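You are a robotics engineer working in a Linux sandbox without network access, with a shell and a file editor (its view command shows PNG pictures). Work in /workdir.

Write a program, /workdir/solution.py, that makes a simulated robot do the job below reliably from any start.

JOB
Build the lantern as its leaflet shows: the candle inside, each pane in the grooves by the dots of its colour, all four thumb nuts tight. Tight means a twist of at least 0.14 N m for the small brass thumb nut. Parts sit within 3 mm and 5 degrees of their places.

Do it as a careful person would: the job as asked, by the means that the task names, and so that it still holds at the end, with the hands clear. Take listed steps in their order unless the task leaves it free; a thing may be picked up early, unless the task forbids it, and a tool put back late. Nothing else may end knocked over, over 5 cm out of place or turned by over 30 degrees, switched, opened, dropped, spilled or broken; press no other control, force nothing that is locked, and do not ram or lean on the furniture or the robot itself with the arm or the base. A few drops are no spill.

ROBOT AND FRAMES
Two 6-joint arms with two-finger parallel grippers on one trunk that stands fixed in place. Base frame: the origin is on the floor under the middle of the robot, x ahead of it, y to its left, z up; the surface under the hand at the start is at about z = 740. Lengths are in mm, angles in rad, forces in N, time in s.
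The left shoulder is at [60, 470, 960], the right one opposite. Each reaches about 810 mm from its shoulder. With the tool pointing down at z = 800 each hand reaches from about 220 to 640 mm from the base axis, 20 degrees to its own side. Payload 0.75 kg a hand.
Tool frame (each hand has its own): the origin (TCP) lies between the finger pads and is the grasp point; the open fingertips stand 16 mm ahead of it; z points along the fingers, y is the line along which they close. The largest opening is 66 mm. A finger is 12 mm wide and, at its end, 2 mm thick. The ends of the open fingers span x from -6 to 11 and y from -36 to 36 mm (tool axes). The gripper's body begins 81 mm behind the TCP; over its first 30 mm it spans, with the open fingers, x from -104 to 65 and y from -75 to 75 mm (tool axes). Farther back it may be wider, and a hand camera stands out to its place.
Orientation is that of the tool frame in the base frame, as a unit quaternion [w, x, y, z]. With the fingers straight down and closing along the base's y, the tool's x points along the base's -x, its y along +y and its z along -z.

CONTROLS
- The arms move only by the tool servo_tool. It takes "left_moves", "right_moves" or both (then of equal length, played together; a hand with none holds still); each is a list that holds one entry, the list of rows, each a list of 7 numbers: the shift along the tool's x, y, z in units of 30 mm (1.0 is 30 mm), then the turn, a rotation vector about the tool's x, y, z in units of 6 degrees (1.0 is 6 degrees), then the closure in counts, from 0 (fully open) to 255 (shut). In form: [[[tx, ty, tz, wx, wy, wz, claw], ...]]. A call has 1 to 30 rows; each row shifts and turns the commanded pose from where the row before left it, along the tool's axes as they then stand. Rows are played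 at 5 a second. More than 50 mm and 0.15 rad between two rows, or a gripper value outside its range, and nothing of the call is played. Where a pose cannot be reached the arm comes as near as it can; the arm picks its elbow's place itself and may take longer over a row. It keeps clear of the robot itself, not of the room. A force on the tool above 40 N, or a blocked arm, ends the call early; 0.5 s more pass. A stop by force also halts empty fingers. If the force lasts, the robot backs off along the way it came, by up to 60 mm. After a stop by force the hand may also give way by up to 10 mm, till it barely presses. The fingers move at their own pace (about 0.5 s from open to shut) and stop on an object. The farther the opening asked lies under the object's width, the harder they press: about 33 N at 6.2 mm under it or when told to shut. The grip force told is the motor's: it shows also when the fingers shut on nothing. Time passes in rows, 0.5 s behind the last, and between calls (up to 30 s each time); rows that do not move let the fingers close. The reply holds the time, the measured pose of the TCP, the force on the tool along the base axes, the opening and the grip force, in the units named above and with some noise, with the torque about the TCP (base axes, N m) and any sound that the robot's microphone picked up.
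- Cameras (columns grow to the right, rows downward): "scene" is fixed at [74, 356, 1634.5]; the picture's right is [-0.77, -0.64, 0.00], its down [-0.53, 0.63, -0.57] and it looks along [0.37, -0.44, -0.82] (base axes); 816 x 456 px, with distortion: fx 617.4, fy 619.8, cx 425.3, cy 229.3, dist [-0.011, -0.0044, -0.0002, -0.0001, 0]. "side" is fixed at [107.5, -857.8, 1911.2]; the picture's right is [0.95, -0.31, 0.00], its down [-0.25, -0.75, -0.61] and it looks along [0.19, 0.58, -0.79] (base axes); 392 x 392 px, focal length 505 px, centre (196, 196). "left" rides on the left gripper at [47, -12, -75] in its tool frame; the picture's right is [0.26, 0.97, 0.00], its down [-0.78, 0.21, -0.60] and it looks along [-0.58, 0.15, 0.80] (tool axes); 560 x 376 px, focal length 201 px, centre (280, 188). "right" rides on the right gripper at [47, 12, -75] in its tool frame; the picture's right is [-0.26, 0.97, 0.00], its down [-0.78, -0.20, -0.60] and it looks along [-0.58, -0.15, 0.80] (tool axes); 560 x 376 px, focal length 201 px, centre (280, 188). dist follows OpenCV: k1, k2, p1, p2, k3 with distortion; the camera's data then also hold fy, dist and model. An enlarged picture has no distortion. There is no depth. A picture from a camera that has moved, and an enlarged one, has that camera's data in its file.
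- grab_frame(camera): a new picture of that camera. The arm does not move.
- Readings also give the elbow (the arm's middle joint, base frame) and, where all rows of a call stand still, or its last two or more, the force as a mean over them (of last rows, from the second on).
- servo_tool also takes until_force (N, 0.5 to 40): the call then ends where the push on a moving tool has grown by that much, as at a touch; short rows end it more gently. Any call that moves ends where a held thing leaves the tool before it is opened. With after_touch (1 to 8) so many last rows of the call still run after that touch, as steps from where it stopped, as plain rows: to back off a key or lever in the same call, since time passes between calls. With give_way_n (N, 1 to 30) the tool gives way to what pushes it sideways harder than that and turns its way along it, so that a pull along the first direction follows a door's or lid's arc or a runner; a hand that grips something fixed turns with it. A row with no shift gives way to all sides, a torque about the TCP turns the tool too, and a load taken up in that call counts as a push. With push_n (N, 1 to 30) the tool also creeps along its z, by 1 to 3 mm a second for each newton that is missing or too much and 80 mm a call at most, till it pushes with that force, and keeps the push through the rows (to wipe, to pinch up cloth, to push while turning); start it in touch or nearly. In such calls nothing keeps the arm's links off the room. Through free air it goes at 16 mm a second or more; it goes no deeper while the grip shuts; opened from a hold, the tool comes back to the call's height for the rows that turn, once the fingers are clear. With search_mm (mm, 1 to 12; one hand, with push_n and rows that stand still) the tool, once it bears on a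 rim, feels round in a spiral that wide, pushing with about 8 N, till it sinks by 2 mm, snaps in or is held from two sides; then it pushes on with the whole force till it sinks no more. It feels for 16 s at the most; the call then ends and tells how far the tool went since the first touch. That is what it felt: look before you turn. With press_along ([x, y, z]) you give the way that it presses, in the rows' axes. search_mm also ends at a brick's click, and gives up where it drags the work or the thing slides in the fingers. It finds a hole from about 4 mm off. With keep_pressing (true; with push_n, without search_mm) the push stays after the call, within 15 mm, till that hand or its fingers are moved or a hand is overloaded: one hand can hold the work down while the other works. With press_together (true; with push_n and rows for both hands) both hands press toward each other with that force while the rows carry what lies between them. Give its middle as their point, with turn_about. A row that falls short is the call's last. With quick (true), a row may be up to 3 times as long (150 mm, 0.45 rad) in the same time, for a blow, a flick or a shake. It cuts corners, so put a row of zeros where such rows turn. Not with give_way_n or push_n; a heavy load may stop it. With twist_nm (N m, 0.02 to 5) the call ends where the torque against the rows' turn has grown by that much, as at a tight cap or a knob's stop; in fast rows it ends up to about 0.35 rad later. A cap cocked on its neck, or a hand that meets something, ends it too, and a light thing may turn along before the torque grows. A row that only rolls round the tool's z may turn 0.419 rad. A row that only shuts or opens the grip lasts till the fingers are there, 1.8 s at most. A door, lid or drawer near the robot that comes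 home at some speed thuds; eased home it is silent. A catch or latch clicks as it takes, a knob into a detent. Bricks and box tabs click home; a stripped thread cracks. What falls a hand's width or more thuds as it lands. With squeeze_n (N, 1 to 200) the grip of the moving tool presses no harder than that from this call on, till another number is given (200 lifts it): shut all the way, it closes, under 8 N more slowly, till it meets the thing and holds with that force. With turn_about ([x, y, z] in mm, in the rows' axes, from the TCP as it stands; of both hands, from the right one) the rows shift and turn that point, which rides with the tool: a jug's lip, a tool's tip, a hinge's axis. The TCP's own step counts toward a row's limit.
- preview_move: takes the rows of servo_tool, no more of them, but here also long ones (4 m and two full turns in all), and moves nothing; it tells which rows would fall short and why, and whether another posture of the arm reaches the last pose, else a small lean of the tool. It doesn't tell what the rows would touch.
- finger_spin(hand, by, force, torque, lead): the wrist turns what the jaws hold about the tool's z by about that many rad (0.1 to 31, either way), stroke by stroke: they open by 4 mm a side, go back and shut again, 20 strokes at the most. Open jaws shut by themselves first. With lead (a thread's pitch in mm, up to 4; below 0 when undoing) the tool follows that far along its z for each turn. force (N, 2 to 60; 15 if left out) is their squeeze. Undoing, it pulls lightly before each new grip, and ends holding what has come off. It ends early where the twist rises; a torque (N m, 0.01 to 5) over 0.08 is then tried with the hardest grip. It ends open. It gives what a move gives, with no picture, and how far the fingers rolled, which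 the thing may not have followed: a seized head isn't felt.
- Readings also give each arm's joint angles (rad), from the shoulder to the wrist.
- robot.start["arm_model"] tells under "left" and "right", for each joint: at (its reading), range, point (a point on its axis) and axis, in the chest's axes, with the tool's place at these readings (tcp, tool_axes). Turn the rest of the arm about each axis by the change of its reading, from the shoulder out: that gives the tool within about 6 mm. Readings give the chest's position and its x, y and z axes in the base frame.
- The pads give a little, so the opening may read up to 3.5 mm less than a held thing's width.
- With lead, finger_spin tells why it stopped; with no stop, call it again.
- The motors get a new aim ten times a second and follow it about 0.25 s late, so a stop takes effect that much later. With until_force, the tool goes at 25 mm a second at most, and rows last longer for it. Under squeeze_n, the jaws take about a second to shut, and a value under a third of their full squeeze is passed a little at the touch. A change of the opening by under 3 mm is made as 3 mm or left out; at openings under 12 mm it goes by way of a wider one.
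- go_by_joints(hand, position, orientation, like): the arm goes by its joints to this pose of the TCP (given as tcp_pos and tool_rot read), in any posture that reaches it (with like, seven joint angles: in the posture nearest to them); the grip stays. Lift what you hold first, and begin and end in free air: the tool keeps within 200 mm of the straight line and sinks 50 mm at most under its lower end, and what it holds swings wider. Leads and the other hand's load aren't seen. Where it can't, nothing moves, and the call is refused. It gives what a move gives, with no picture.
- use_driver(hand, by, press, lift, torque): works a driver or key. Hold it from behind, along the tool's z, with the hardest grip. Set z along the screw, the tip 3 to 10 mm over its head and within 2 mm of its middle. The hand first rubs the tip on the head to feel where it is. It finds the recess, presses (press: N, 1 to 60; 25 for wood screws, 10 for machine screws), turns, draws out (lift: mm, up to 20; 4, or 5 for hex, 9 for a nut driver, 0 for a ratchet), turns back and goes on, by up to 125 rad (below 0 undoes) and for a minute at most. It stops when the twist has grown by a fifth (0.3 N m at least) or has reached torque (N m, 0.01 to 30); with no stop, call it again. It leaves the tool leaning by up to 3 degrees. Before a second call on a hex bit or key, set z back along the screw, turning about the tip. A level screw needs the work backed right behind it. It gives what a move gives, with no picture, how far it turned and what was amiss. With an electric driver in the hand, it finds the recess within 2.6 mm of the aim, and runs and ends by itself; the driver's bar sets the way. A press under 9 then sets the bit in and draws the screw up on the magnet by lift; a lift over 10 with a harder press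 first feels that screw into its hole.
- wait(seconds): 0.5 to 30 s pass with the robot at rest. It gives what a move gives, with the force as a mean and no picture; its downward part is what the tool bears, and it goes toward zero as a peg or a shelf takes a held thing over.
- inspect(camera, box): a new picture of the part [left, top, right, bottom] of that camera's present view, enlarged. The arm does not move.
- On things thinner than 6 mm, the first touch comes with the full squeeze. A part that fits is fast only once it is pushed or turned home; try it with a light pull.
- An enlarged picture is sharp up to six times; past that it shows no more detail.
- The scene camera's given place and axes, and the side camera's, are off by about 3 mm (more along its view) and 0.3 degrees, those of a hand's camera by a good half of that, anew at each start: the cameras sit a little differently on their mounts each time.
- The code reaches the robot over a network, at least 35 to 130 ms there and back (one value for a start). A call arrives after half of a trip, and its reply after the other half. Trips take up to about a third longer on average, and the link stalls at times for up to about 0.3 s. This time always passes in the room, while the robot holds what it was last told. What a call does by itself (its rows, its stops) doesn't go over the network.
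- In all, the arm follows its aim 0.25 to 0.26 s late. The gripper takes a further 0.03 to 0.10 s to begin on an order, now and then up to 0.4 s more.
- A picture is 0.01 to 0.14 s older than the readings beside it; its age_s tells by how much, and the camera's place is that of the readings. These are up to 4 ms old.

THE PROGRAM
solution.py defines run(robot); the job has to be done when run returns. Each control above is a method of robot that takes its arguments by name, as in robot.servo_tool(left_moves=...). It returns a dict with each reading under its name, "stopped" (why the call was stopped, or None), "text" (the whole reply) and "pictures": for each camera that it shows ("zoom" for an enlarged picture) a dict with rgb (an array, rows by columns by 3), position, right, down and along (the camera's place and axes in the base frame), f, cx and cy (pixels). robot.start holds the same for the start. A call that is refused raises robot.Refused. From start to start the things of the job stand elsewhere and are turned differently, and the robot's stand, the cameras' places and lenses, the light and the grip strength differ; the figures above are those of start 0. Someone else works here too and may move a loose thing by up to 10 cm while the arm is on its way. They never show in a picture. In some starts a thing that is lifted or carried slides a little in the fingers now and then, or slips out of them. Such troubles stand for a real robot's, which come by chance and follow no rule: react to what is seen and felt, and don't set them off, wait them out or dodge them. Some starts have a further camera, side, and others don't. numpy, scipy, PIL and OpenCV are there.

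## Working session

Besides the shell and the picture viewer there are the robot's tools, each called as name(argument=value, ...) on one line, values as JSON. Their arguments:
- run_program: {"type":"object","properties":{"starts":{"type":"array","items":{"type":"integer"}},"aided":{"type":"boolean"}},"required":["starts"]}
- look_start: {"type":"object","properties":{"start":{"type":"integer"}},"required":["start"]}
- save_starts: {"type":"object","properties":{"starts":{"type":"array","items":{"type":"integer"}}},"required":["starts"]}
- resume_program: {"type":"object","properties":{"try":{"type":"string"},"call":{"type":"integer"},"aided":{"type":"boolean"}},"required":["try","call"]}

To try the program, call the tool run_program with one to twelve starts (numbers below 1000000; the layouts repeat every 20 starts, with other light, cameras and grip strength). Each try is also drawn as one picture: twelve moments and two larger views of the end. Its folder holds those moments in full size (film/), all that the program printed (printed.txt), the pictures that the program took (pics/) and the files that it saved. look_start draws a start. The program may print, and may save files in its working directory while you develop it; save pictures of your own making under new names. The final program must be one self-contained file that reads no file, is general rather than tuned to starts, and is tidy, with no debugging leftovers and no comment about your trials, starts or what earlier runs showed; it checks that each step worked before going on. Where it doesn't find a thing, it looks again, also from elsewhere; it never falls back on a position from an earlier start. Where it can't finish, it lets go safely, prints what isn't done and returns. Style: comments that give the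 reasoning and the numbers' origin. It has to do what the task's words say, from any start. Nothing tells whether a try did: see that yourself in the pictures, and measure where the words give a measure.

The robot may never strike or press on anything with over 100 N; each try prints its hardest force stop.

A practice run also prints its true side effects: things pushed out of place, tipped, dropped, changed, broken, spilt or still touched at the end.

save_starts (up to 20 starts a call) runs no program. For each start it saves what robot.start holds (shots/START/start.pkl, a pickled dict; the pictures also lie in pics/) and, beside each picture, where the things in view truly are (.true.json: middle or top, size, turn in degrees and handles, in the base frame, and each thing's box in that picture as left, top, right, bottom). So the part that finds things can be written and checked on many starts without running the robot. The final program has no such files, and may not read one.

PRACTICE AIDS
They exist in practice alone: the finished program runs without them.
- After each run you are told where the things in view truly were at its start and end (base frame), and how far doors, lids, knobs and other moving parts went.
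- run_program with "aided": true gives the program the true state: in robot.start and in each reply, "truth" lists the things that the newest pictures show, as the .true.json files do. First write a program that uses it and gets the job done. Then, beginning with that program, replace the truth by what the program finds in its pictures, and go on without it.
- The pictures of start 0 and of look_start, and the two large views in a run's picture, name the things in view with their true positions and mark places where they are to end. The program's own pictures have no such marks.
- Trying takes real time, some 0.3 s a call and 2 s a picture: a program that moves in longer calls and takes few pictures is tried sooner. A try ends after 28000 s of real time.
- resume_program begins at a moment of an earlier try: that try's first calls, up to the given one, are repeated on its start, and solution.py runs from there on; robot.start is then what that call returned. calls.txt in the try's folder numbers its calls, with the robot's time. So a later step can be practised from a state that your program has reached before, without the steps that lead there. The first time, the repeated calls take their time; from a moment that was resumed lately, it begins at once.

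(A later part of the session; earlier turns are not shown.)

```bash
cd /workdir && cat src/p8_job.py src/p6_plan.py
```

```text
# ----------------------------------------------------------------------------
# The job
# ----------------------------------------------------------------------------

LEAFLET_ORDER = [CANDLE, POST, PANES["green"], PANES["blue"], PANES["yellow"], PANES["red"], ROOF, NUT]


def square_places(point):
    return [(upright(*point, k * np.pi / 2), 0) for k in range(4)]


class Job(Hands):
    first_stand = None      # where the base stood at the start
    within_reach = False

    # --- getting ready ---

    def find_base(self):
        """Look along the table with either hand till a closer look confirms the base's dots: (arm, pose)."""
        for x, out in ((330, 120), (260, 250), (380, 330)):
            for arm in (self.right, self.left):
                arm.swing_to(arm.angles_for(frame((x, arm.sign * out, 1030), tool_axes(0, 0.25)), 1))
                middle = np.array([x + 110, arm.sign * (out - 110), BASE_TOP])
                view = arm.look(middle + corners((-130, -260, 0), (130, 260, 0)), 1.0)
                guess = spot(BASE, view, middle, 240)[0][1]
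                pose = sight_base(arm.look(apply(guess, RODS * 1.4), 1.4), guess, 20)
                if pose is not None:
                    return arm, pose
                arm.swing_to(arm.angles_for(self.rest_pose(arm), 1))
        raise Trouble("the lantern's base wasn't found")

    def calibrate(self):
        """Find the base, and each arm's errors from views of it."""
        for arm in self.arms:
            arm.errors = np.zeros(18)
            arm.go_by_joints(arm.angles_for(self.rest_pose(arm), 1))
        first, pose = self.find_base()
        sightings = [(first, first.q, inverse(first.pose @ first.mount) @ pose)]
        base, misfit = upright(*pose[:2, 3], BASE_TOP, yaw_of(pose)), 0
        for arm in (first, self.other(first)):
            seen, poses = 0, calibration_poses(arm, base, 7)
            for q in poses:
                arm.swing_to(q)
                view = arm.look(apply(base, RODS * 1.4), 1.15 if seen > 1 else 1.6)
                pose = sight_base(view, base) if seen > 1 else None
                pose = sight_base(view, base, 50) if pose is None else pose
                if pose is not None:
                    seen += 1
                    sightings.append((arm, view.q, inverse(view.camera) @ pose))
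                    base, misfit = calibrate(self.arms, sightings, base)
                elif len(poses) < 11:
                    poses.append(q)
            arm.swing_to(arm.angles_for(self.rest_pose(arm), 1))
            if seen < 5 or misfit > 3:
                raise Trouble(f"the {arm.side} hand's views of the base are too few or don't agree")
        self.things, self.first_stand = [Thing(BASE, base)], base
        return misfit

    def draw_base_near(self):
        """Slide the base to where the right hand reaches all of it, after clearing its way."""
        for _ in range(6):
            stuck = [thing for thing in self.small_things() if not self.carries(thing)]
            stand, pulls = self.base.pose, []
            if self.farthest_rod(stand) > WORK_REACH or any(self.handiness(t, stand) == 3 for t in stuck):
                pulls = self.plan_tow(stuck)
            if pulls:
                stand = pulls[-1][1][-1]
            elif self.farthest_rod(stand) > WORK_REACH:
                break
            swept = [(BASE.solids[0], pose) for _, poses in pulls for pose in poses[:1:-3]]
            # Those with the fewest ways to be carried get the first choice of a spot.
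            for thing in sorted(self.small_things(), key=lambda thing: len(self.carries(thing))):
                if thing not in stuck and (clearance(solids_at(thing.kind, thing.pose), swept) < 12
                                           or self.handiness(thing, stand) == 3):
                    self.ferry(thing, stand, swept)
            if not pulls:
                self.within_reach = True
                return
            self.tow(*pulls[0])
        raise Trouble("the base couldn't be drawn within reach")

    # --- the leaflet's steps; each goes on from a part that is in the hand already ---

    def take_small(self, kind):
        """Get a nut or the candle into the right hand, fingers straight down."""
        if not self.right.thing:
            thing = min((t for t in self.small_things() if t.kind is kind), key=self.handiness)
            while takers := self.handiness(thing):
                self.ferry(thing, takers=takers)
            self.take(self.right, thing, holds(kind, [0]))
        return self.right.thing

    def free_rod(self, kind):
        """The farthest rod that has no part of this kind yet."""
        free = [rod for rod in RODS if all(norm((thing.place - apply(self.base.pose, rod))[:2]) > 20
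                                           for thing in self.all_of(kind) if thing.fitted)]
        return max(free, key=lambda rod: norm(apply(self.base.pose, rod) - self.right.shoulder))

    def set_candle(self, kind):
        self.take_small(kind)
        # The gripper passes between the rods only square to them.
        self.set_in(self.right, square_places(-UP * POCKET), POCKET, self.look_at_base,
                    across=0.9, lean_deg=1.5, yaw_deg=3)

    def set_post(self, kind):
        arm = self.right
        if not arm.thing:
            post = min((p for p in self.all_of(kind) if not p.fitted), key=lambda p: norm(p.place - arm.shoulder))
            self.take(arm, post, holds(kind, (0, 0.12, 0.25)))
        self.set_in(arm, square_places(self.free_rod(kind) - UP * POCKET), ROD_TOP - 1 - BASE_TOP + POCKET,
                    self.look_at_base, across=0.9, lean_deg=0.8, yaw_deg=1.5)

    def set_pane(self, kind):
        arm, pane = self.right, self.all_of(kind)[0]
        if pane.held is None:
            # By the edge nearest the robot, with the fingers almost level and the wrist bent up.
            by_side = holds(kind, (1.2, 1.36, 1.05, 0.92, 0.84), (-33, 74))
            if can_grip(self.left, kind, pane.pose, by_side, self.obstacles([pane]), -1):
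                self.take(self.left, pane, by_side, -1)
            else:
                self.take(arm, pane, holds(kind, (0, 0.3, 0.5, 0.65), (20, kind.hold[0])))
        if not arm.thing:
            self.hand_over(pane)
        # With the camera outside the lantern, the held pane hides few of the base's dots.
        side = upright(0, 0, 0, SIDE_COLOURS.index(kind.name.split()[0]) * np.pi / 2)
        outside = np.sign((inverse(pane.held) @ arm.mount)[1, 3])
        places = [(side @ upright(47, 0, 0, -outside * yaw), cost) for yaw, cost in ((np.pi / 2, 0), (-np.pi / 2, 3))]
        self.set_in(arm, places, POST_TOP - BASE_TOP, self.look_at_base, across=0.7, lean_deg=0.8, yaw_deg=0.8)

    def set_roof(self, kind):
        arm = self.right
        if not arm.thing:
            self.visit_base(arm)
            self.take(arm, self.roof, holds(kind, [0]))
        # The held roof hides the lantern, so the calibrated arm goes by the last view of it.
        self.set_in(arm, square_places(UP * (ROOF_TOP - BASE_TOP)), ROD_TOP - 1 - POST_TOP,
                    lambda arm: self.base.pose, across=0.7, lean_deg=0.7, yaw_deg=0.6)

    def start_nut(self):
        arm, rod = self.right, self.free_rod(NUT)
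        nut = self.take_small(NUT)
        # The camera is over the roof then, beside the knob.
        places = [(upright(*rod[:2], ROOF_TOP - BASE_TOP, bearing(rod) + yaw), 0) for yaw in (1.2, -1.2)]
        place, _ = self.enter(arm, places, ROD_TOP - ROOF_TOP, self.look_at_roof, NUT_START,
                              across=0.6, lean_deg=1.0, yaw_deg=9)
        arm.relax()
        nut.pose, nut.held, nut.fitted, arm.thing = raised(self.base.pose @ place, NUT_START), None, True, None
        return nut

    def return_to_nut(self, nut):
        arm = self.right
        arm.set_fingers(NUT.width + 12)
        self.travel(arm, frame((*nut.place[:2], ROOF_TOP + 55), tool_axes(bearing(nut.place - arm.shoulder))))
        if not self.look_at_nut(arm, nut):
            self.lose(nut, nut.place)
            raise Trouble("a nut has left its rod")
        self.grip_nut_anew(arm, nut)

    def set_nut(self, kind):
        arm = self.right
        if not arm.thing:
            self.visit_base(arm)
        nut = next((nut for nut in self.all_of(kind) if nut.fitted and not nut.done), None)
        if nut:
            self.return_to_nut(nut)
        else:
            nut = self.start_nut()
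        self.run_down(arm, nut)
        torque = self.tighten(arm, nut)
        print(f"A nut is as tight as the fingers get it; the wrist reads {torque:.2f} N m.")
        nut.done = True
        self.let_go(arm, kind)

    # --- the whole ---

    def unfinished(self):
        return [kind for kind in LEAFLET_ORDER if sum(thing.done for thing in self.all_of(kind)) < kind.count]

    def advance(self):
        """Do the next thing that is to be done."""
        if not self.things:
            self.calibrate()
        elif self.missing():
            self.survey(self.first_stand[:3, 3])
            self.table = self.table or self.find_table()
        elif not self.within_reach:
            self.draw_base_near()
        else:
            kind = self.unfinished()[0]
            {CANDLE: self.set_candle, POST: self.set_post, ROOF: self.set_roof, NUT: self.set_nut}.get(
                kind, self.set_pane)(kind)

    def free_hands(self):
        """Find out what the hands still hold, and lift them clear of the work."""
        reply = self.robot.wait(seconds=0.5)
        for arm in self.arms:
            arm.read(reply)
            thing = arm.thing
            if thing and arm.width < 0.3 * thing.kind.width:
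                arm.thing = None
                if self.other(arm).thing is not thing:
                    self.lose(thing, arm.pose[:3, 3])
            if not arm.thing and not arm.opening:
                arm.set_fingers(arm.width + 2 * FINGER_ROOM)
        for arm in (self.right, self.left):     # in a hand-over the right one is on top
            if lowest(self.hand_at(arm, arm.pose)) < ROD_TOP + 20 or not arm.aim_known:
                self.rise(arm, 40)

    def recover(self, setbacks):
        """Get back to a known state. A part is gripped anew if it is small, or has failed twice; a pane can't be."""
        self.free_hands()
        if not self.things or not self.table:
            return
        for arm in self.arms:
            kind = arm.thing and arm.thing.kind
            if kind in (NUT, CANDLE) or kind in (POST, ROOF) and setbacks % 2 == 0:
                self.set_aside(arm)
        if not self.missing() and not (self.right.thing and self.right.thing.kind is ROOF):
            try:
                self.visit_base(self.right)
            except Trouble:
                self.search_base(self.right)
        # A base that has been moved may be out of reach again, and a part that has may be in the way.
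        self.within_reach &= any(post.fitted for post in self.all_of(POST)) or bool(self.right.thing)

    def build(self):
        """Advance till all is done, or seven tries in a row have brought no further part into the lantern."""
        setbacks, shaken, done = 0, False, 0
        while self.unfinished() and setbacks < 7:
            try:
                if shaken:
                    self.recover(setbacks)
                shaken = False
                self.advance()
            except Exception as trouble:    # a refused call or a fit that breaks down is met like any other trouble
                print("Trouble:", trouble)
                setbacks, shaken = setbacks + 1, True
            if sum(thing.done for thing in self.things) > done:
                setbacks, done = 0, done + 1

    def withdraw(self):
        """End with both hands empty and clear."""
        self.free_hands()
        for arm in self.arms:
            if arm.thing and not self.set_aside(arm):
                raise Trouble(f"there is no free spot for the {arm.thing.kind.name}")
        for arm in self.arms:
            self.park(arm)


def run(robot):
    job = Job(robot)
    job.build()
    try:
        job.withdraw()
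    except (Trouble, robot.Refused) as trouble:
        print("Trouble:", trouble)
    left_over = ", ".join(kind.name for kind in job.unfinished())
    print(f"Not done: {left_over}." if left_over else "The lantern is built.")
# ----------------------------------------------------------------------------
# Planning: grips, free spots, and where the lantern is built
# ----------------------------------------------------------------------------

FINGER_ROOM = 7.0       # beside a part, for each open finger
TILTS = (0.2, -0.2, 0.4, -0.4, 0.6, -0.6)
# The nuts are turned, and all parts are set in, with the fingers straight down. With a post
# held over a rod the wrist is 210 mm above the shoulder, which leaves this much reach.
WORK_REACH = 556.0
PARTING = 85.0          # how far the left hand draws back after a hand-over, to be clear of the right one
LANTERN = block(66, 66, -22, 142)
BASE_RIM = four_ways(np.linspace((66, -66, -17), (66, 66, -17), 18))


def backed(tool, distance):
    return tool @ frame(-UP * distance)


def hover_distance(kind):
    """How far back from its grip the fingertips clear a part by 20 mm."""
    top = max(solid.points[:, 2].max() for solid in kind.solids)
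    return top - kind.hold[0] - kind.hold[1] + 16 + 20


def holds(kind, tilts, at=None):
    """Ways to hold a part, as the tool's poses in its frame.

    The tool tilts only about the line on which the fingers close, so the pads stay upright.
    at is another point to grip: how far off the middle, the way the fingers point, and how high.
    """
    lead, height = at or (0, kind.hold[0])
    tools = [backed(frame((lead * np.sign(tilt), 0, height), tool_axes(0, tilt)), kind.hold[1]) for tilt in tilts]
    # A tilted fingertip comes down on its corner.
    return [raised(tool, max(TABLE + 2.2 - kind.level - lowest(fingers_at(tool, 0)), 0)) for tool in tools]


def grips(arm, kind, pose, ways, obstacles, bend=1):
    """The tool's poses for clear grips on a standing part, held in one of the given ways; the easiest first."""
    hover, tight = hover_distance(kind), []
    headings = yaw_of(pose) + np.arange(0, 6.2, kind.period if kind.holder else np.pi / 8)
    for way in ways:
        found = []
        for heading in headings:
            tool = upright(*pose[:3, 3], heading) @ way
            q = arm.angles_for(tool, bend, 594)
            if q is not None and bend * q[4] > 0.4 and is_smooth([q, arm.angles_for(backed(tool, hover), bend, 602)]):
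                found.append((0.3 * abs(q[5]) + abs(q[3]), tool))
        for _, tool in sorted(found, key=lambda option: option[0]):
            gap = clearance([part for back in (0, hover / 2, hover)
                             for part in gripper_at(backed(tool, back), kind.width + 2 * FINGER_ROOM)], obstacles)
            if gap > 9:
                yield tool
            elif gap > 3.5:
                tight.append((gap, tool))
    for _, tool in sorted(tight, key=lambda option: -option[0]):
        yield tool


def can_grip(*arguments):
    return next(grips(*arguments), None) is not None


def towed(pose, rod, step):
    """The base after one of its rods is pulled a short way.

    It swings in behind the rod like a trailer; its friction acts about 75 mm from its middle.
    """
    lever = pose[:3, :3] @ rod
    yaw = yaw_of(pose) + (lever[0] * step[1] - lever[1] * step[0]) / (lever @ lever + 75 ** 2)
    return upright(*(pose[:3, 3] + lever + step - about_z(yaw) @ rod), yaw)


class Planner(Bench):
    table = None

    def find_table(self):
        """The leaflet stands square on the table, so the rectangle round the things is sure to be table."""
        square = self.all_of(LEAFLET)[0].pose
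        points = np.vstack([apply(inverse(square) @ pose, solid.points)
                            for solid, pose in self.obstacles(self.all_of(LEAFLET))])
        return [(Solid(corners(points.min(axis=0) - UP * 99, points.max(axis=0))), square)]

    def farthest_rod(self, pose):
        return norm((apply(pose, RODS) - self.right.shoulder)[:, :2]).max()

    def small_things(self):
        return [thing for thing in self.things if thing.kind in (NUT, CANDLE) and not thing.fitted]

    def tows_from(self, start, stuck, steps=None):
        """Pulls that end on a good stand, or after so many steps of 10 mm: [(cost, rod, the base's poses)].

        On a good stand the right hand reaches all rods, and there is room for
        the gripper's rail at the small parts that are stuck in narrow places.
        Short pulls are best, and such as keep on the table, clear of the roof and the holders.
        """
        def good(pose):
            return (self.farthest_rod(pose) < WORK_REACH - 8
                    and all(norm(apply(pose, BASE_RIM) - thing.place).min() > 90 for thing in stuck))

        movable = [thing for thing in self.small_things() if thing not in stuck]
        fixed, plans = self.obstacles([self.base, *movable]) + [(TRUNK[0], np.eye(4))], []
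        ways = bearing(self.right.shoulder - start[:3, 3]) + np.radians(np.arange(-80, 61, 10))
        for rod, way, curve in itertools.product(RODS, ways, [0] if steps else [0, -0.05, 0.05]):
            if unit(start[:3, :3] @ rod) @ about_z(way)[:, 0] < 0.3:
                continue
            poses = [start]
            while len(poses) <= (steps or 27) and (len(poses) < 3 or not good(poses[-1])):
                poses.append(towed(poses[-1], rod, 10 * about_z(way + curve * len(poses))[:, 0]))
            if steps or good(poses[-1]):
                rim = np.vstack([apply(pose, BASE_RIM) for pose in poses[2:]])
                gap, overhang = distances(rim, fixed).min(), distances(rim, self.table).max()
                in_way = sum(norm(rim - thing.place).min() < 32 for thing in movable)
                cost = 10 * len(poses) + 25 * in_way + 10 * max(22 - gap, 0) + 8 * max(overhang, 0)
                plans += [(cost + 200 * abs(curve), rod, poses)] * int(gap > 3 and overhang < 30)
        return sorted(plans, key=lambda plan: plan[0])

    def tow_grip(self, rod, poses):
        """The right tool's poses for a pull, or None. The rod is held low, so that the base doesn't tip."""
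        height, ahead = BASE.hold
        points = [apply(pose, rod + UP * height) for pose in poses]
        obstacles, options = self.obstacles([self.base]), []
        for tilt, swerve in itertools.product((0.45, 0.55, 0.7), np.arange(-6, 7) * 0.2):
            axes = tool_axes(bearing(points[0] - points[-1]) + swerve, tilt)
            tools = [backed(frame(point, axes), ahead) for point in points]
            # The arm gives about 6 mm under the pull, so it is sent that much farther.
            tools.append(frame(6 * unit(points[-1] - points[-2])) @ tools[-1])
            stops = [(backed(tools[0], 45), poses[0]), *zip(tools[::3], poses[::3]),
                     (tools[-1], poses[-1]), (backed(tools[-1], 45), poses[-1])]
            if is_smooth([self.right.angles_for(tool, 1) for tool, _ in stops]):
                gap = min(clearance([(solid, tool) for solid in PALM], obstacles + solids_at(BASE, pose))
                          for tool, pose in stops)
                options += [(min(gap, 18) - 5 * abs(swerve), tools)] * int(gap > 5)
        return max(options, key=lambda option: option[0], default=(0, None))[1]

    def plan_tow(self, stuck):
        """One pull, or two where no single one is roomy: [(rod, the base's poses)]; empty if there is no way."""
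        def best(plans, count):
            return list(itertools.islice((plan for plan in plans[:40] if self.tow_grip(*plan[1:])), count))

        plans = [(cost, [pull]) for cost, *pull in best(self.tows_from(self.base.pose, stuck), 1)]
        if not plans or plans[0][0] > 450:
            for _, rod, poses in best(self.tows_from(self.base.pose, stuck, steps=5), 10):
                plans += [(cost + 120, [(rod, poses), pull])
                          for cost, *pull in best(self.tows_from(poses[-1], stuck), 1)]
        return min(plans, key=lambda plan: plan[0], default=(0, []))[1]

    def carries(self, thing):
        """The arms and holds with which a small part can be taken as things stand now."""
        return [(arm, way) for way in holds(thing.kind, (0, *TILTS)) for arm in (self.right, self.left)
                if can_grip(arm, thing.kind, thing.pose, [way], self.obstacles([thing]))]

    def takers(self, kind):
        """Arms and holds from the handiest on: only with the first can a part be set into the lantern."""
        return (self.right, holds(kind, [0])), (self.right, holds(kind, TILTS)), (self.left, holds(kind, (0, *TILTS)))

    def obstacles_by_then(self, thing, stand):
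        """What will stand round a small part when its turn comes, with the base on the given stand; None means now."""
        if stand is None:
            return self.obstacles([thing])
        if thing.kind is CANDLE:
            return self.obstacles([thing, self.base]) + solids_at(BASE, stand)
        gone = [other for other in self.things if other is thing or other.kind not in (NUT, LEAFLET)]
        return self.obstacles(gone) + [(LANTERN, stand)]

    def handiness(self, thing, stand=None):
        """How many of the takers will fail at a small part."""
        obstacles = self.obstacles_by_then(thing, stand)
        works = (can_grip(arm, thing.kind, thing.pose, ways, obstacles) for arm, ways in self.takers(thing.kind))
        return next((k for k, does in enumerate(works) if does), 3)

    def free_spots(self, kind, obstacles):
        """Spots on the table with room for a part; roomy ones near the right arm first."""
        radius = norm(kind.shape[:, :2]).max()
        grid = np.array([(x, y, TABLE + 5) for x in range(220, 620, 16) for y in range(-620, 300, 16)])
        room = distances(grid, obstacles) - radius
        usable = (room > 14) & (distances(grid * FLAT + UP * (TABLE - 50), self.table) < -radius)
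        cost = norm(grid - self.right.shoulder) - 6 * np.minimum(room, 40)
        return [upright(x, y, TABLE if kind.holder else kind.level) for x, y, _ in grid[usable][np.argsort(cost[usable])]]

    def plan_ferry(self, thing, stand, keep_free, takers):
        """How to carry a small part to a free spot: (arm, hold, spot).

        The spot is the handiest that one carry gets it to, for the first so many takers.
        """
        kind, now, later = thing.kind, self.obstacles([thing]), self.obstacles_by_then(thing, stand)
        spots, carries = self.free_spots(kind, [*now, *keep_free, *later]), self.carries(thing)
        # A pull ends up to a centimetre off its plan, so a spot with that much to spare goes first.
        spare = [] if stand is None else [[(block(76, 76, -22, 142), stand)]]
        for more, (taker, ways), spot in itertools.product(spare + [[]], self.takers(kind)[:takers], spots):
            if can_grip(taker, kind, spot, ways, later + more):
                for carrier, way in carries:
                    if can_grip(carrier, kind, spot, [way], now):
                        return carrier, way, spot
        raise Trouble(f"the {kind.name} can't be carried to a free spot")

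    def plan_hand_over(self, pane):
        """Where the left hand holds a pane out: (the left tool, the right tool's hover and grip in the pane's frame).

        It is over the table, as low and as upright as is clear, and well inside the reach of both.
        """
        # The camera's end of the right gripper is the shorter, so that one faces the left gripper.
        # Where that slants up, the right one comes in along the pane's edge, or leans away as well.
        facing, left = np.sign(inverse(pane.held)[0, 2]), gripper_at(inverse(pane.held), pane.kind.width)
        for lean, shift in ((0, 0), (0, 20), (0.1, 40), (0.22, 40)):
            grip = frame((10 * facing, 0, pane.kind.hold[0]), tool_axes((1 - facing) * np.pi / 2, -lean))
            hover = frame((shift * facing, 0, 0)) @ backed(grip, hover_distance(pane.kind))
            if min(clearance(gripper_at(tool, 17), left) for tool in (grip, hover, raised(hover, 40))) > 11:
                break
        options = []
        for x, y, z in itertools.product(range(280, 480, 30), range(-100, 130, 40), (890, 940, 1000)):
            if distances(np.array([x, y, TABLE - 50]), self.table) > -45:
                continue
            outward = bearing((x, y) - self.right.shoulder[:2])
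            for tilt, spin in itertools.product((0, 0.25, 0.5), np.arange(-2.6, 2.7, 0.37)):
                taker = frame((x, y, z), tool_axes(outward, tilt) @ about_z(spin))
                giver = taker @ inverse(grip) @ inverse(pane.held)
                q = self.left.angles_for(giver, -1, 575)
                if (q is not None and q[4] < -0.5 and is_smooth([q, self.left.angles_for(backed(giver, PARTING + 10), -1)])
                        and is_smooth([self.right.angles_for(tool, 1, 585) for tool in (taker, giver @ pane.held @ hover)])):
                    options.append((z + 100 * tilt + 30 * abs(q[3]), giver, taker))
        obstacles = self.obstacles()
        for _, giver, taker in sorted(options, key=lambda option: option[0]):
            parts = [part for tool in (giver, backed(giver, PARTING), taker) for part in gripper_at(tool, 17)]
            parts += solids_at(pane.kind, giver @ pane.held)
            if lowest(parts) > TABLE + 25 and clearance(parts, obstacles) > 22:
                return giver, hover, grip
        raise Trouble("there is no room to hand a pane over")
```

```bash
cd /workdir && cat src/p3_arm.py
```

```text
# ----------------------------------------------------------------------------
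# The arms
# ----------------------------------------------------------------------------

JOINTS = [0, 1, 3, 4, 5, 6]     # the readings list a third joint that never moves
FULL_OPENING = 66.0
WRIST_TO_TCP = 200.0
FULL_STRETCH = 603.0
# A joint that has slid stops this far off its aim (reading less aim), first
# when it turned forwards, then backwards. These are only starting values; each
# arm learns its own. The shoulder's are for a wrist 450 mm out.
USUAL_LAG = np.array([[-4, 1, -2, -3, -3, -5], [4, 41, 12, 3, 3, 5]]) * 1e-3
# A sticking joint lands about this far from where it is sent.
LANDING_SCATTER = np.array([1.2, 3.0, 2.5, 3.5, 3.5, 3.5]) * 1e-3
JOINT_SETS = [list(s) for n in range(1, 7) for s in itertools.combinations(range(6), n)]


class Arm:
    """One arm: its calibrated model, and moves that allow for its friction.

    q holds the motors' angles as read, aim those last ordered. The true pose
    follows from q, the joints' zero errors and how the shoulder sits on the trunk.
    """

    def __init__(self, robot, side):
        self.robot, self.side = robot, side
        self.sign = 1 if side == "left" else -1
        model = robot.start["arm_model"][side]
        chest = np.array(robot.start["chest position"]).round()
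        self.rest = np.array(model["at"])[JOINTS]
        self.limits = np.array(model["range"])[JOINTS]
        self.pivots = np.array(model["point"])[JOINTS] + chest
        self.axes = unit(np.array(model["axis"])[JOINTS])
        axes = Rotation.from_matrix(np.array(model["tool_axes"]).T).as_matrix()
        self.rest_pose = frame(np.array(model["tcp"]) + chest, axes)
        self.given_mount = inverse(self.rest_pose) @ camera_pose(robot.start["pictures"][side])
        self.errors = np.zeros(18)  # six each for the joints' zeros, the shoulder and the camera's mount
        self.lag = USUAL_LAG.copy()
        self.q = self.rest.copy()
        self.aim, self.aim_known = self.rest.copy(), False
        self.opening = FULL_OPENING
        self.thing = None           # what it holds
        self.read(robot.start)

    # --- model ---

    def chain(self, q):
        """The tool's pose by the maker's model, and its Jacobian."""
        pose, axes, pivots = np.eye(4), [], []
        for axis, pivot, angle in zip(self.axes, self.pivots, q - self.rest):
            axes.append(pose[:3, :3] @ axis)
            pivots.append(apply(pose, pivot))
            rotation = turn(axis * angle)
            pose = pose @ frame(pivot - rotation @ pivot, rotation)
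        pose = pose @ self.rest_pose
        return pose, np.vstack([np.cross(axes, pose[:3, 3] - np.array(pivots)).T, np.array(axes).T])

    @property
    def seat(self):
        return nudged(frame(self.pivots[1]), self.errors[6:12]) @ frame(-self.pivots[1])

    def pose_at(self, q):
        return self.seat @ self.chain(q + self.errors[:6])[0]

    @property
    def pose(self):
        return self.pose_at(self.q)

    @property
    def mount(self):
        return nudged(self.given_mount, self.errors[12:])

    @property
    def shoulder(self):
        return self.pivots[1] + self.errors[6:9]

    def angles_for(self, pose, bend=None, stretch=596.0):
        """Motor angles for a true pose, or None where it is out of reach.

        bend is the sign of the wrist's pitch. The stretched arm is 606 mm
        long from shoulder to wrist; close to that it can't be steered. Within
        120 mm of the waist's axis the wrist would meet the arm's own foot.
        Plans ask for less stretch than moves, and get more room at the other limits too.
        """
        bend = bend or np.sign(self.q[4])
        shoulder, elbow, wrist = self.pivots[1], self.pivots[2], self.pivots[4]
        change = inverse(self.seat) @ pose @ inverse(self.rest_pose)
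        goal = apply(change, wrist) - shoulder
        upper, fore = elbow - shoulder, wrist - elbow
        if norm(goal) > stretch or norm(goal[:2]) < 120:
            return None
        d = np.zeros(6)
        d[0] = angle_about(self.axes[0], wrist - shoulder, goal)
        cosine = (goal @ goal - upper @ upper - fore @ fore) / (2 * norm(upper) * norm(fore))
        d[2] = np.arccos(cosine) - angle_about(self.axes[2], upper, fore)
        swing, fold = turn(self.axes[0] * d[0]), turn(self.axes[2] * d[2])
        d[1] = angle_about(self.axes[1], upper + fold @ fore, swing.T @ goal)
        left_over = (swing @ turn(self.axes[1] * d[1]) @ fold).T @ change[:3, :3]
        roll, pitch, spin = self.axes[3:]
        along = left_over @ spin
        d[4] = (bend * np.arccos(np.clip(roll @ along, -1, 1))
                - angle_about(pitch, roll, spin))
        d[3] = angle_about(roll, turn(pitch * d[4]) @ spin, along)
        d[5] = turn_vector((turn(roll * d[3]) @ turn(pitch * d[4])).T @ left_over) @ spin
        q = wrapped(self.rest + d - self.errors[:6])
        room, gap = (0.12, 7) if stretch < FULL_STRETCH else (0.05, 0)
        inside = (q > self.limits[:, 0] + room) & (q < self.limits[:, 1] - room)
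        # With a straight wrist the two roll joints line up and can't be told apart.
        return q if inside.all() and abs(q[4]) > 0.2 and self.gap_to_trunk(q, pose) > gap else None

    def gap_to_trunk(self, q, pose):
        """How near the hand is to the robot's own stand: truly, or as the uncalibrated robot reckons."""
        if pose[0, 3] > 450 or pose[2, 3] > 1000:
            return np.inf
        points = np.vstack([apply(pose, HAND_POINTS), apply(self.chain(q)[0], HAND_POINTS)])
        points = points[points[:, 0] < 190]
        return min(solid.distance(points).min(initial=np.inf) for solid in TRUNK)

    def drawn_in(self, pose):
        """The pose, shifted towards the shoulder where the arm is too short for it."""
        wrist = apply(pose, (0, 0, -WRIST_TO_TCP)) - self.shoulder
        too_far = max(norm(wrist[:2]) - np.sqrt((FULL_STRETCH - 1) ** 2 - wrist[2] ** 2), 0)
        return frame(-unit(wrist * FLAT) * too_far) @ pose

    def angles_read(self, pose, near, turn_noise):
        """Motor angles from a reported pose, which is finer than the joint readings."""
        weight = np.r_[np.full(3, 1 / 0.05), np.full(3, 1 / turn_noise)]
        q = near.copy()
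        for _ in range(3):
            now, jacobian = self.chain(q)
            miss = np.r_[pose[:3, 3] - now[:3, 3], turn_vector(pose[:3, :3] @ now[:3, :3].T)]
            q += np.linalg.lstsq(np.vstack([jacobian * weight[:, None], np.eye(6) / 0.002]),
                                 np.r_[miss * weight, (near - q) / 0.002], rcond=None)[0]
        return q

    # --- talking to the robot ---

    def read(self, reply):
        w, x, y, z = reply[self.side + "_tool_rot"]
        pose = frame(reply[self.side + "_tcp_pos"], Rotation.from_quat([x, y, z, w]).as_matrix())
        self.q = self.angles_read(pose, np.array(reply[self.side + "_joint angles"])[JOINTS], 8e-4)
        self.width = reply[self.side + "_gripper_width"]
        self.reply = reply
        return reply

    def send(self, aims, **options):
        """Play motor aims, one a row, split where a step is too long for a row."""
        rows, last = [], self.chain(self.aim)[0]
        for aim in aims:
            step = inverse(last) @ self.chain(aim)[0]
            parts = int(max(norm(step[:3, 3]) / 44, norm(turn_vector(step)) / 0.137)) + 1
            for k in range(1, parts + 1):
                pose = self.chain(self.aim + (aim - self.aim) * k / parts)[0]
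                step, last = inverse(last) @ pose, pose
                rows.append(np.r_[step[:3, 3], turn_vector(step)])
            self.aim = aim
        for first in range(0, len(rows), 30):
            if stop := self.play(rows[first:first + 30], **options):
                raise Trouble(f"the {self.side} arm's move ended early: {stop}")

    def play(self, rows, **options):
        """Play rows with the present opening; tells why they were stopped, if they were."""
        closure = 255 * (1 - self.opening / FULL_OPENING)
        moves = [[float(value) for value in (*row[:3] / 30, *row[3:] / np.radians(6), closure)] for row in rows]
        stop = self.read(self.robot.servo_tool(**{self.side + "_moves": [moves]}, **options))["stopped"]
        if stop:    # the robot then aims at about where the tool is
            self.aim, self.aim_known = self.q.copy(), False
        return stop

    def roll(self, angle, row=0.4, **options):
        """Turn the last joint alone, in rows of the given length; tells why it was stopped, if it was."""
        count = max(int(np.ceil(abs(angle) / row)), 1)
        self.aim = self.aim + np.eye(6)[5] * angle
        return self.play([np.eye(6)[5] * angle / count] * count, **options)

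    def wrist_torque(self):
        """The last motor's torque, forwards. The robot gives it in the axes of its uncalibrated model."""
        return -self.chain(self.q)[0][:3, 2] @ self.reply[self.side + "_ft_torque"]

    def easy_aim(self, q):
        """The aim that neither pushes nor pulls, so that friction holds every joint where it is."""
        return q - self.lag.mean(axis=0) * self.load(q)

    def relax(self):
        self.send([self.easy_aim(self.q)] * 2)

    def go_by_joints(self, q):
        """A free-air move that may change the wrist's posture; it also makes the aim known."""
        aim = self.easy_aim(q)
        pose = self.chain(aim)[0]
        x, y, z, w = map(float, Rotation.from_matrix(pose[:3, :3]).as_quat())
        self.read(self.robot.go_by_joints(
            hand=self.side, position=[float(v) for v in pose[:3, 3]], orientation=[w, x, y, z],
            like=[float(v) for v in np.insert(aim, 2, 0)]))
        self.aim, self.aim_known = (self.q.copy(), False) if self.reply["stopped"] else (aim, True)

    # --- moves ---

    def load(self, q):
        """The shoulder's sag and friction grow with how far out the hand is."""
        out = norm((self.chain(q)[0][:3, 3] - self.pivots[1])[:2])
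        return np.array([1, out / 450, 1, 1, 1, 1])

    def follow(self, path, learn=True, **options):
        """Run along motor angles, leading each joint by the lag of its direction."""
        if path is None or any(q is None for q in path):
            raise Trouble(f"the {self.side} arm can't reach that far")
        aims, aim, at = [], self.easy_aim(self.q), self.q.copy()
        backwards, moved = np.zeros(6, int), np.zeros(6, bool)
        for q in path:
            moves = abs(q - at) > 0.002
            backwards[moves] = (q < at)[moves]
            lead = self.lag[backwards, range(6)] * self.load(q)
            moved |= moves
            at[moves] = q[moves]
            aim = np.where(moved, q - lead, aim)
            aims.append(aim)
        before = self.q
        self.send(aims, **options)
        if learn:
            self.learn(moved & (abs(self.q - before) > 0.003), backwards, 0.5)

    def learn(self, joints, backwards, rate):
        seen = (self.q - self.aim) / self.load(self.q)
        for j in np.flatnonzero(joints):
            self.lag[backwards[j], j] += rate * (seen[j] - self.lag[backwards[j], j])

    def move(self, goal, speed=150.0, **options):
        """Along a straight line, eased at both ends."""
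        start = self.pose
        rows = max(norm(goal[:3, 3] - start[:3, 3]) / (speed / 5),
                   norm(turn_vector(goal[:3, :3] @ start[:3, :3].T)) / 0.11)
        path = [self.angles_for(self.drawn_in(between(start, goal, share)), None, FULL_STRETCH) for share in eased(rows)]
        if not is_smooth(path) or norm((self.drawn_in(goal) - goal)[:3, 3]) > 6:
            raise Trouble(f"the {self.side} arm can't reach {goal[:3, 3].round()}")
        self.follow(path + path[-1:], **options)

    def swing(self, a, b, speed=220.0):
        """Motor angles along an even turn of all joints."""
        way = norm(self.pose_at(b)[:3, 3] - self.pose_at(a)[:3, 3])
        rows = max(way / (speed / 5), abs(b - a)[:5].max() / 0.12, abs(b - a)[5] / 0.135)
        return [a + share * (b - a) for share in eased(rows)]

    def swing_to(self, q):
        self.follow(self.swing(self.q, q) + [q])

    def column(self, pose, shift, bend, row=32):
        """Motor angles from a pose along a mostly upward shift, or None."""
        shares = [0, *eased(norm(shift) / row)] if norm(shift) > 1 else [0]
        path = [self.angles_for(self.drawn_in(frame(share * shift) @ pose), bend, FULL_STRETCH) for share in shares]
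        return path if is_smooth(path) else None

    def miss(self, goal, tip):
        """How far a point riding with the tool, and the tool's turn, are from the goal."""
        pose = self.pose
        return np.r_[apply(goal, tip) - apply(pose, tip),
                     turn_vector(goal[:3, :3] @ pose[:3, :3].T)]

    def trim(self, goal, tip=(0, 0, 0), across=1.0, height=1.5, lean_deg=0.8, yaw_deg=0.8, tries=14):
        """Bring the tip within the given tolerances of its goal; tells whether it got there.

        Every joint that is moved lands a little off, so each try moves just
        the set of joints that promises the smallest miss; friction holds the rest.
        """
        weight = 1 / np.r_[across, across, height, np.radians([lean_deg, lean_deg, yaw_deg])]
        for _ in range(tries):
            miss = self.miss(goal, tip) * weight
            if max(norm(miss[:2]), abs(miss[2]), norm(miss[3:5]), abs(miss[5])) < 1:
                return True
            pose, jacobian = self.chain(self.q + self.errors[:6])
            jacobian[:3] += np.cross(jacobian[3:].T, pose[:3, :3] @ tip).T
            jacobian *= weight[:, None]
            scatter = (norm(jacobian.T) * LANDING_SCATTER) ** 2
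            options = []
            for joints in JOINT_SETS:
                columns = jacobian[:, joints]
                step = np.linalg.solve(columns.T @ columns + np.eye(len(joints)) * 50, columns.T @ miss)
                cost = norm(miss - columns @ step) ** 2 + 0.5 * scatter[joints].sum()
                options.append((cost, joints, step))
            _, joints, step = min(options, key=lambda option: option[0])
            change = np.zeros(6)
            change[joints] = step
            self.creep(change)
        return False

    def creep(self, change):
        """One small step of some joints. One that still sticks is led harder next time."""
        moves, backwards, before = change != 0, (change < 0).astype(int), self.q
        lead = self.lag[backwards, range(6)] * self.load(self.q)
        aim = np.where(moves, self.q + change - lead, self.easy_aim(self.q))
        self.send([aim, aim])
        slid = (self.q - before) * np.sign(change) > 0.001
        self.learn(moves & slid, backwards, 0.6)
        for j in np.flatnonzero(moves & ~slid):
            self.lag[backwards[j], j] -= np.sign(change[j]) * np.clip(abs(change[j]), 0.002, 0.006)

    def set_fingers(self, opening):
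        self.opening = min(opening, FULL_OPENING)
        self.send([self.aim] * 2)

    # --- camera ---

    def look(self, points=None, margin=1.15):
        """A picture from the hand, enlarged to take in the given points."""
        given = self.robot.start["pictures"][self.side]
        box = None
        if points is not None:
            box = View(given, self.pose @ self.mount).box_round(points, margin)
        if box is None:
            picture = self.robot.grab_frame(camera=self.side)["pictures"][self.side]
        else:
            picture = self.robot.inspect(camera=self.side, box=box)["pictures"]["zoom"]
        self.q = self.angles_read(camera_pose(picture) @ inverse(self.given_mount), self.q, 1e-4)
        return View(picture, self.pose @ self.mount, self)


def is_smooth(path):
    return all(q is not None for q in path) and not (abs(np.diff(path, axis=0)) > 0.6).any()


def eased(rows):
    """Shares of a way for about so many full-speed rows, with a soft start and end."""
    count = int(np.ceil(rows)) + (2 if rows > 2 else 0) or 1
    speeds = np.minimum(np.minimum(np.arange(count) + 1, count - np.arange(count)), 3)
    return np.cumsum(speeds) / speeds.sum()
```

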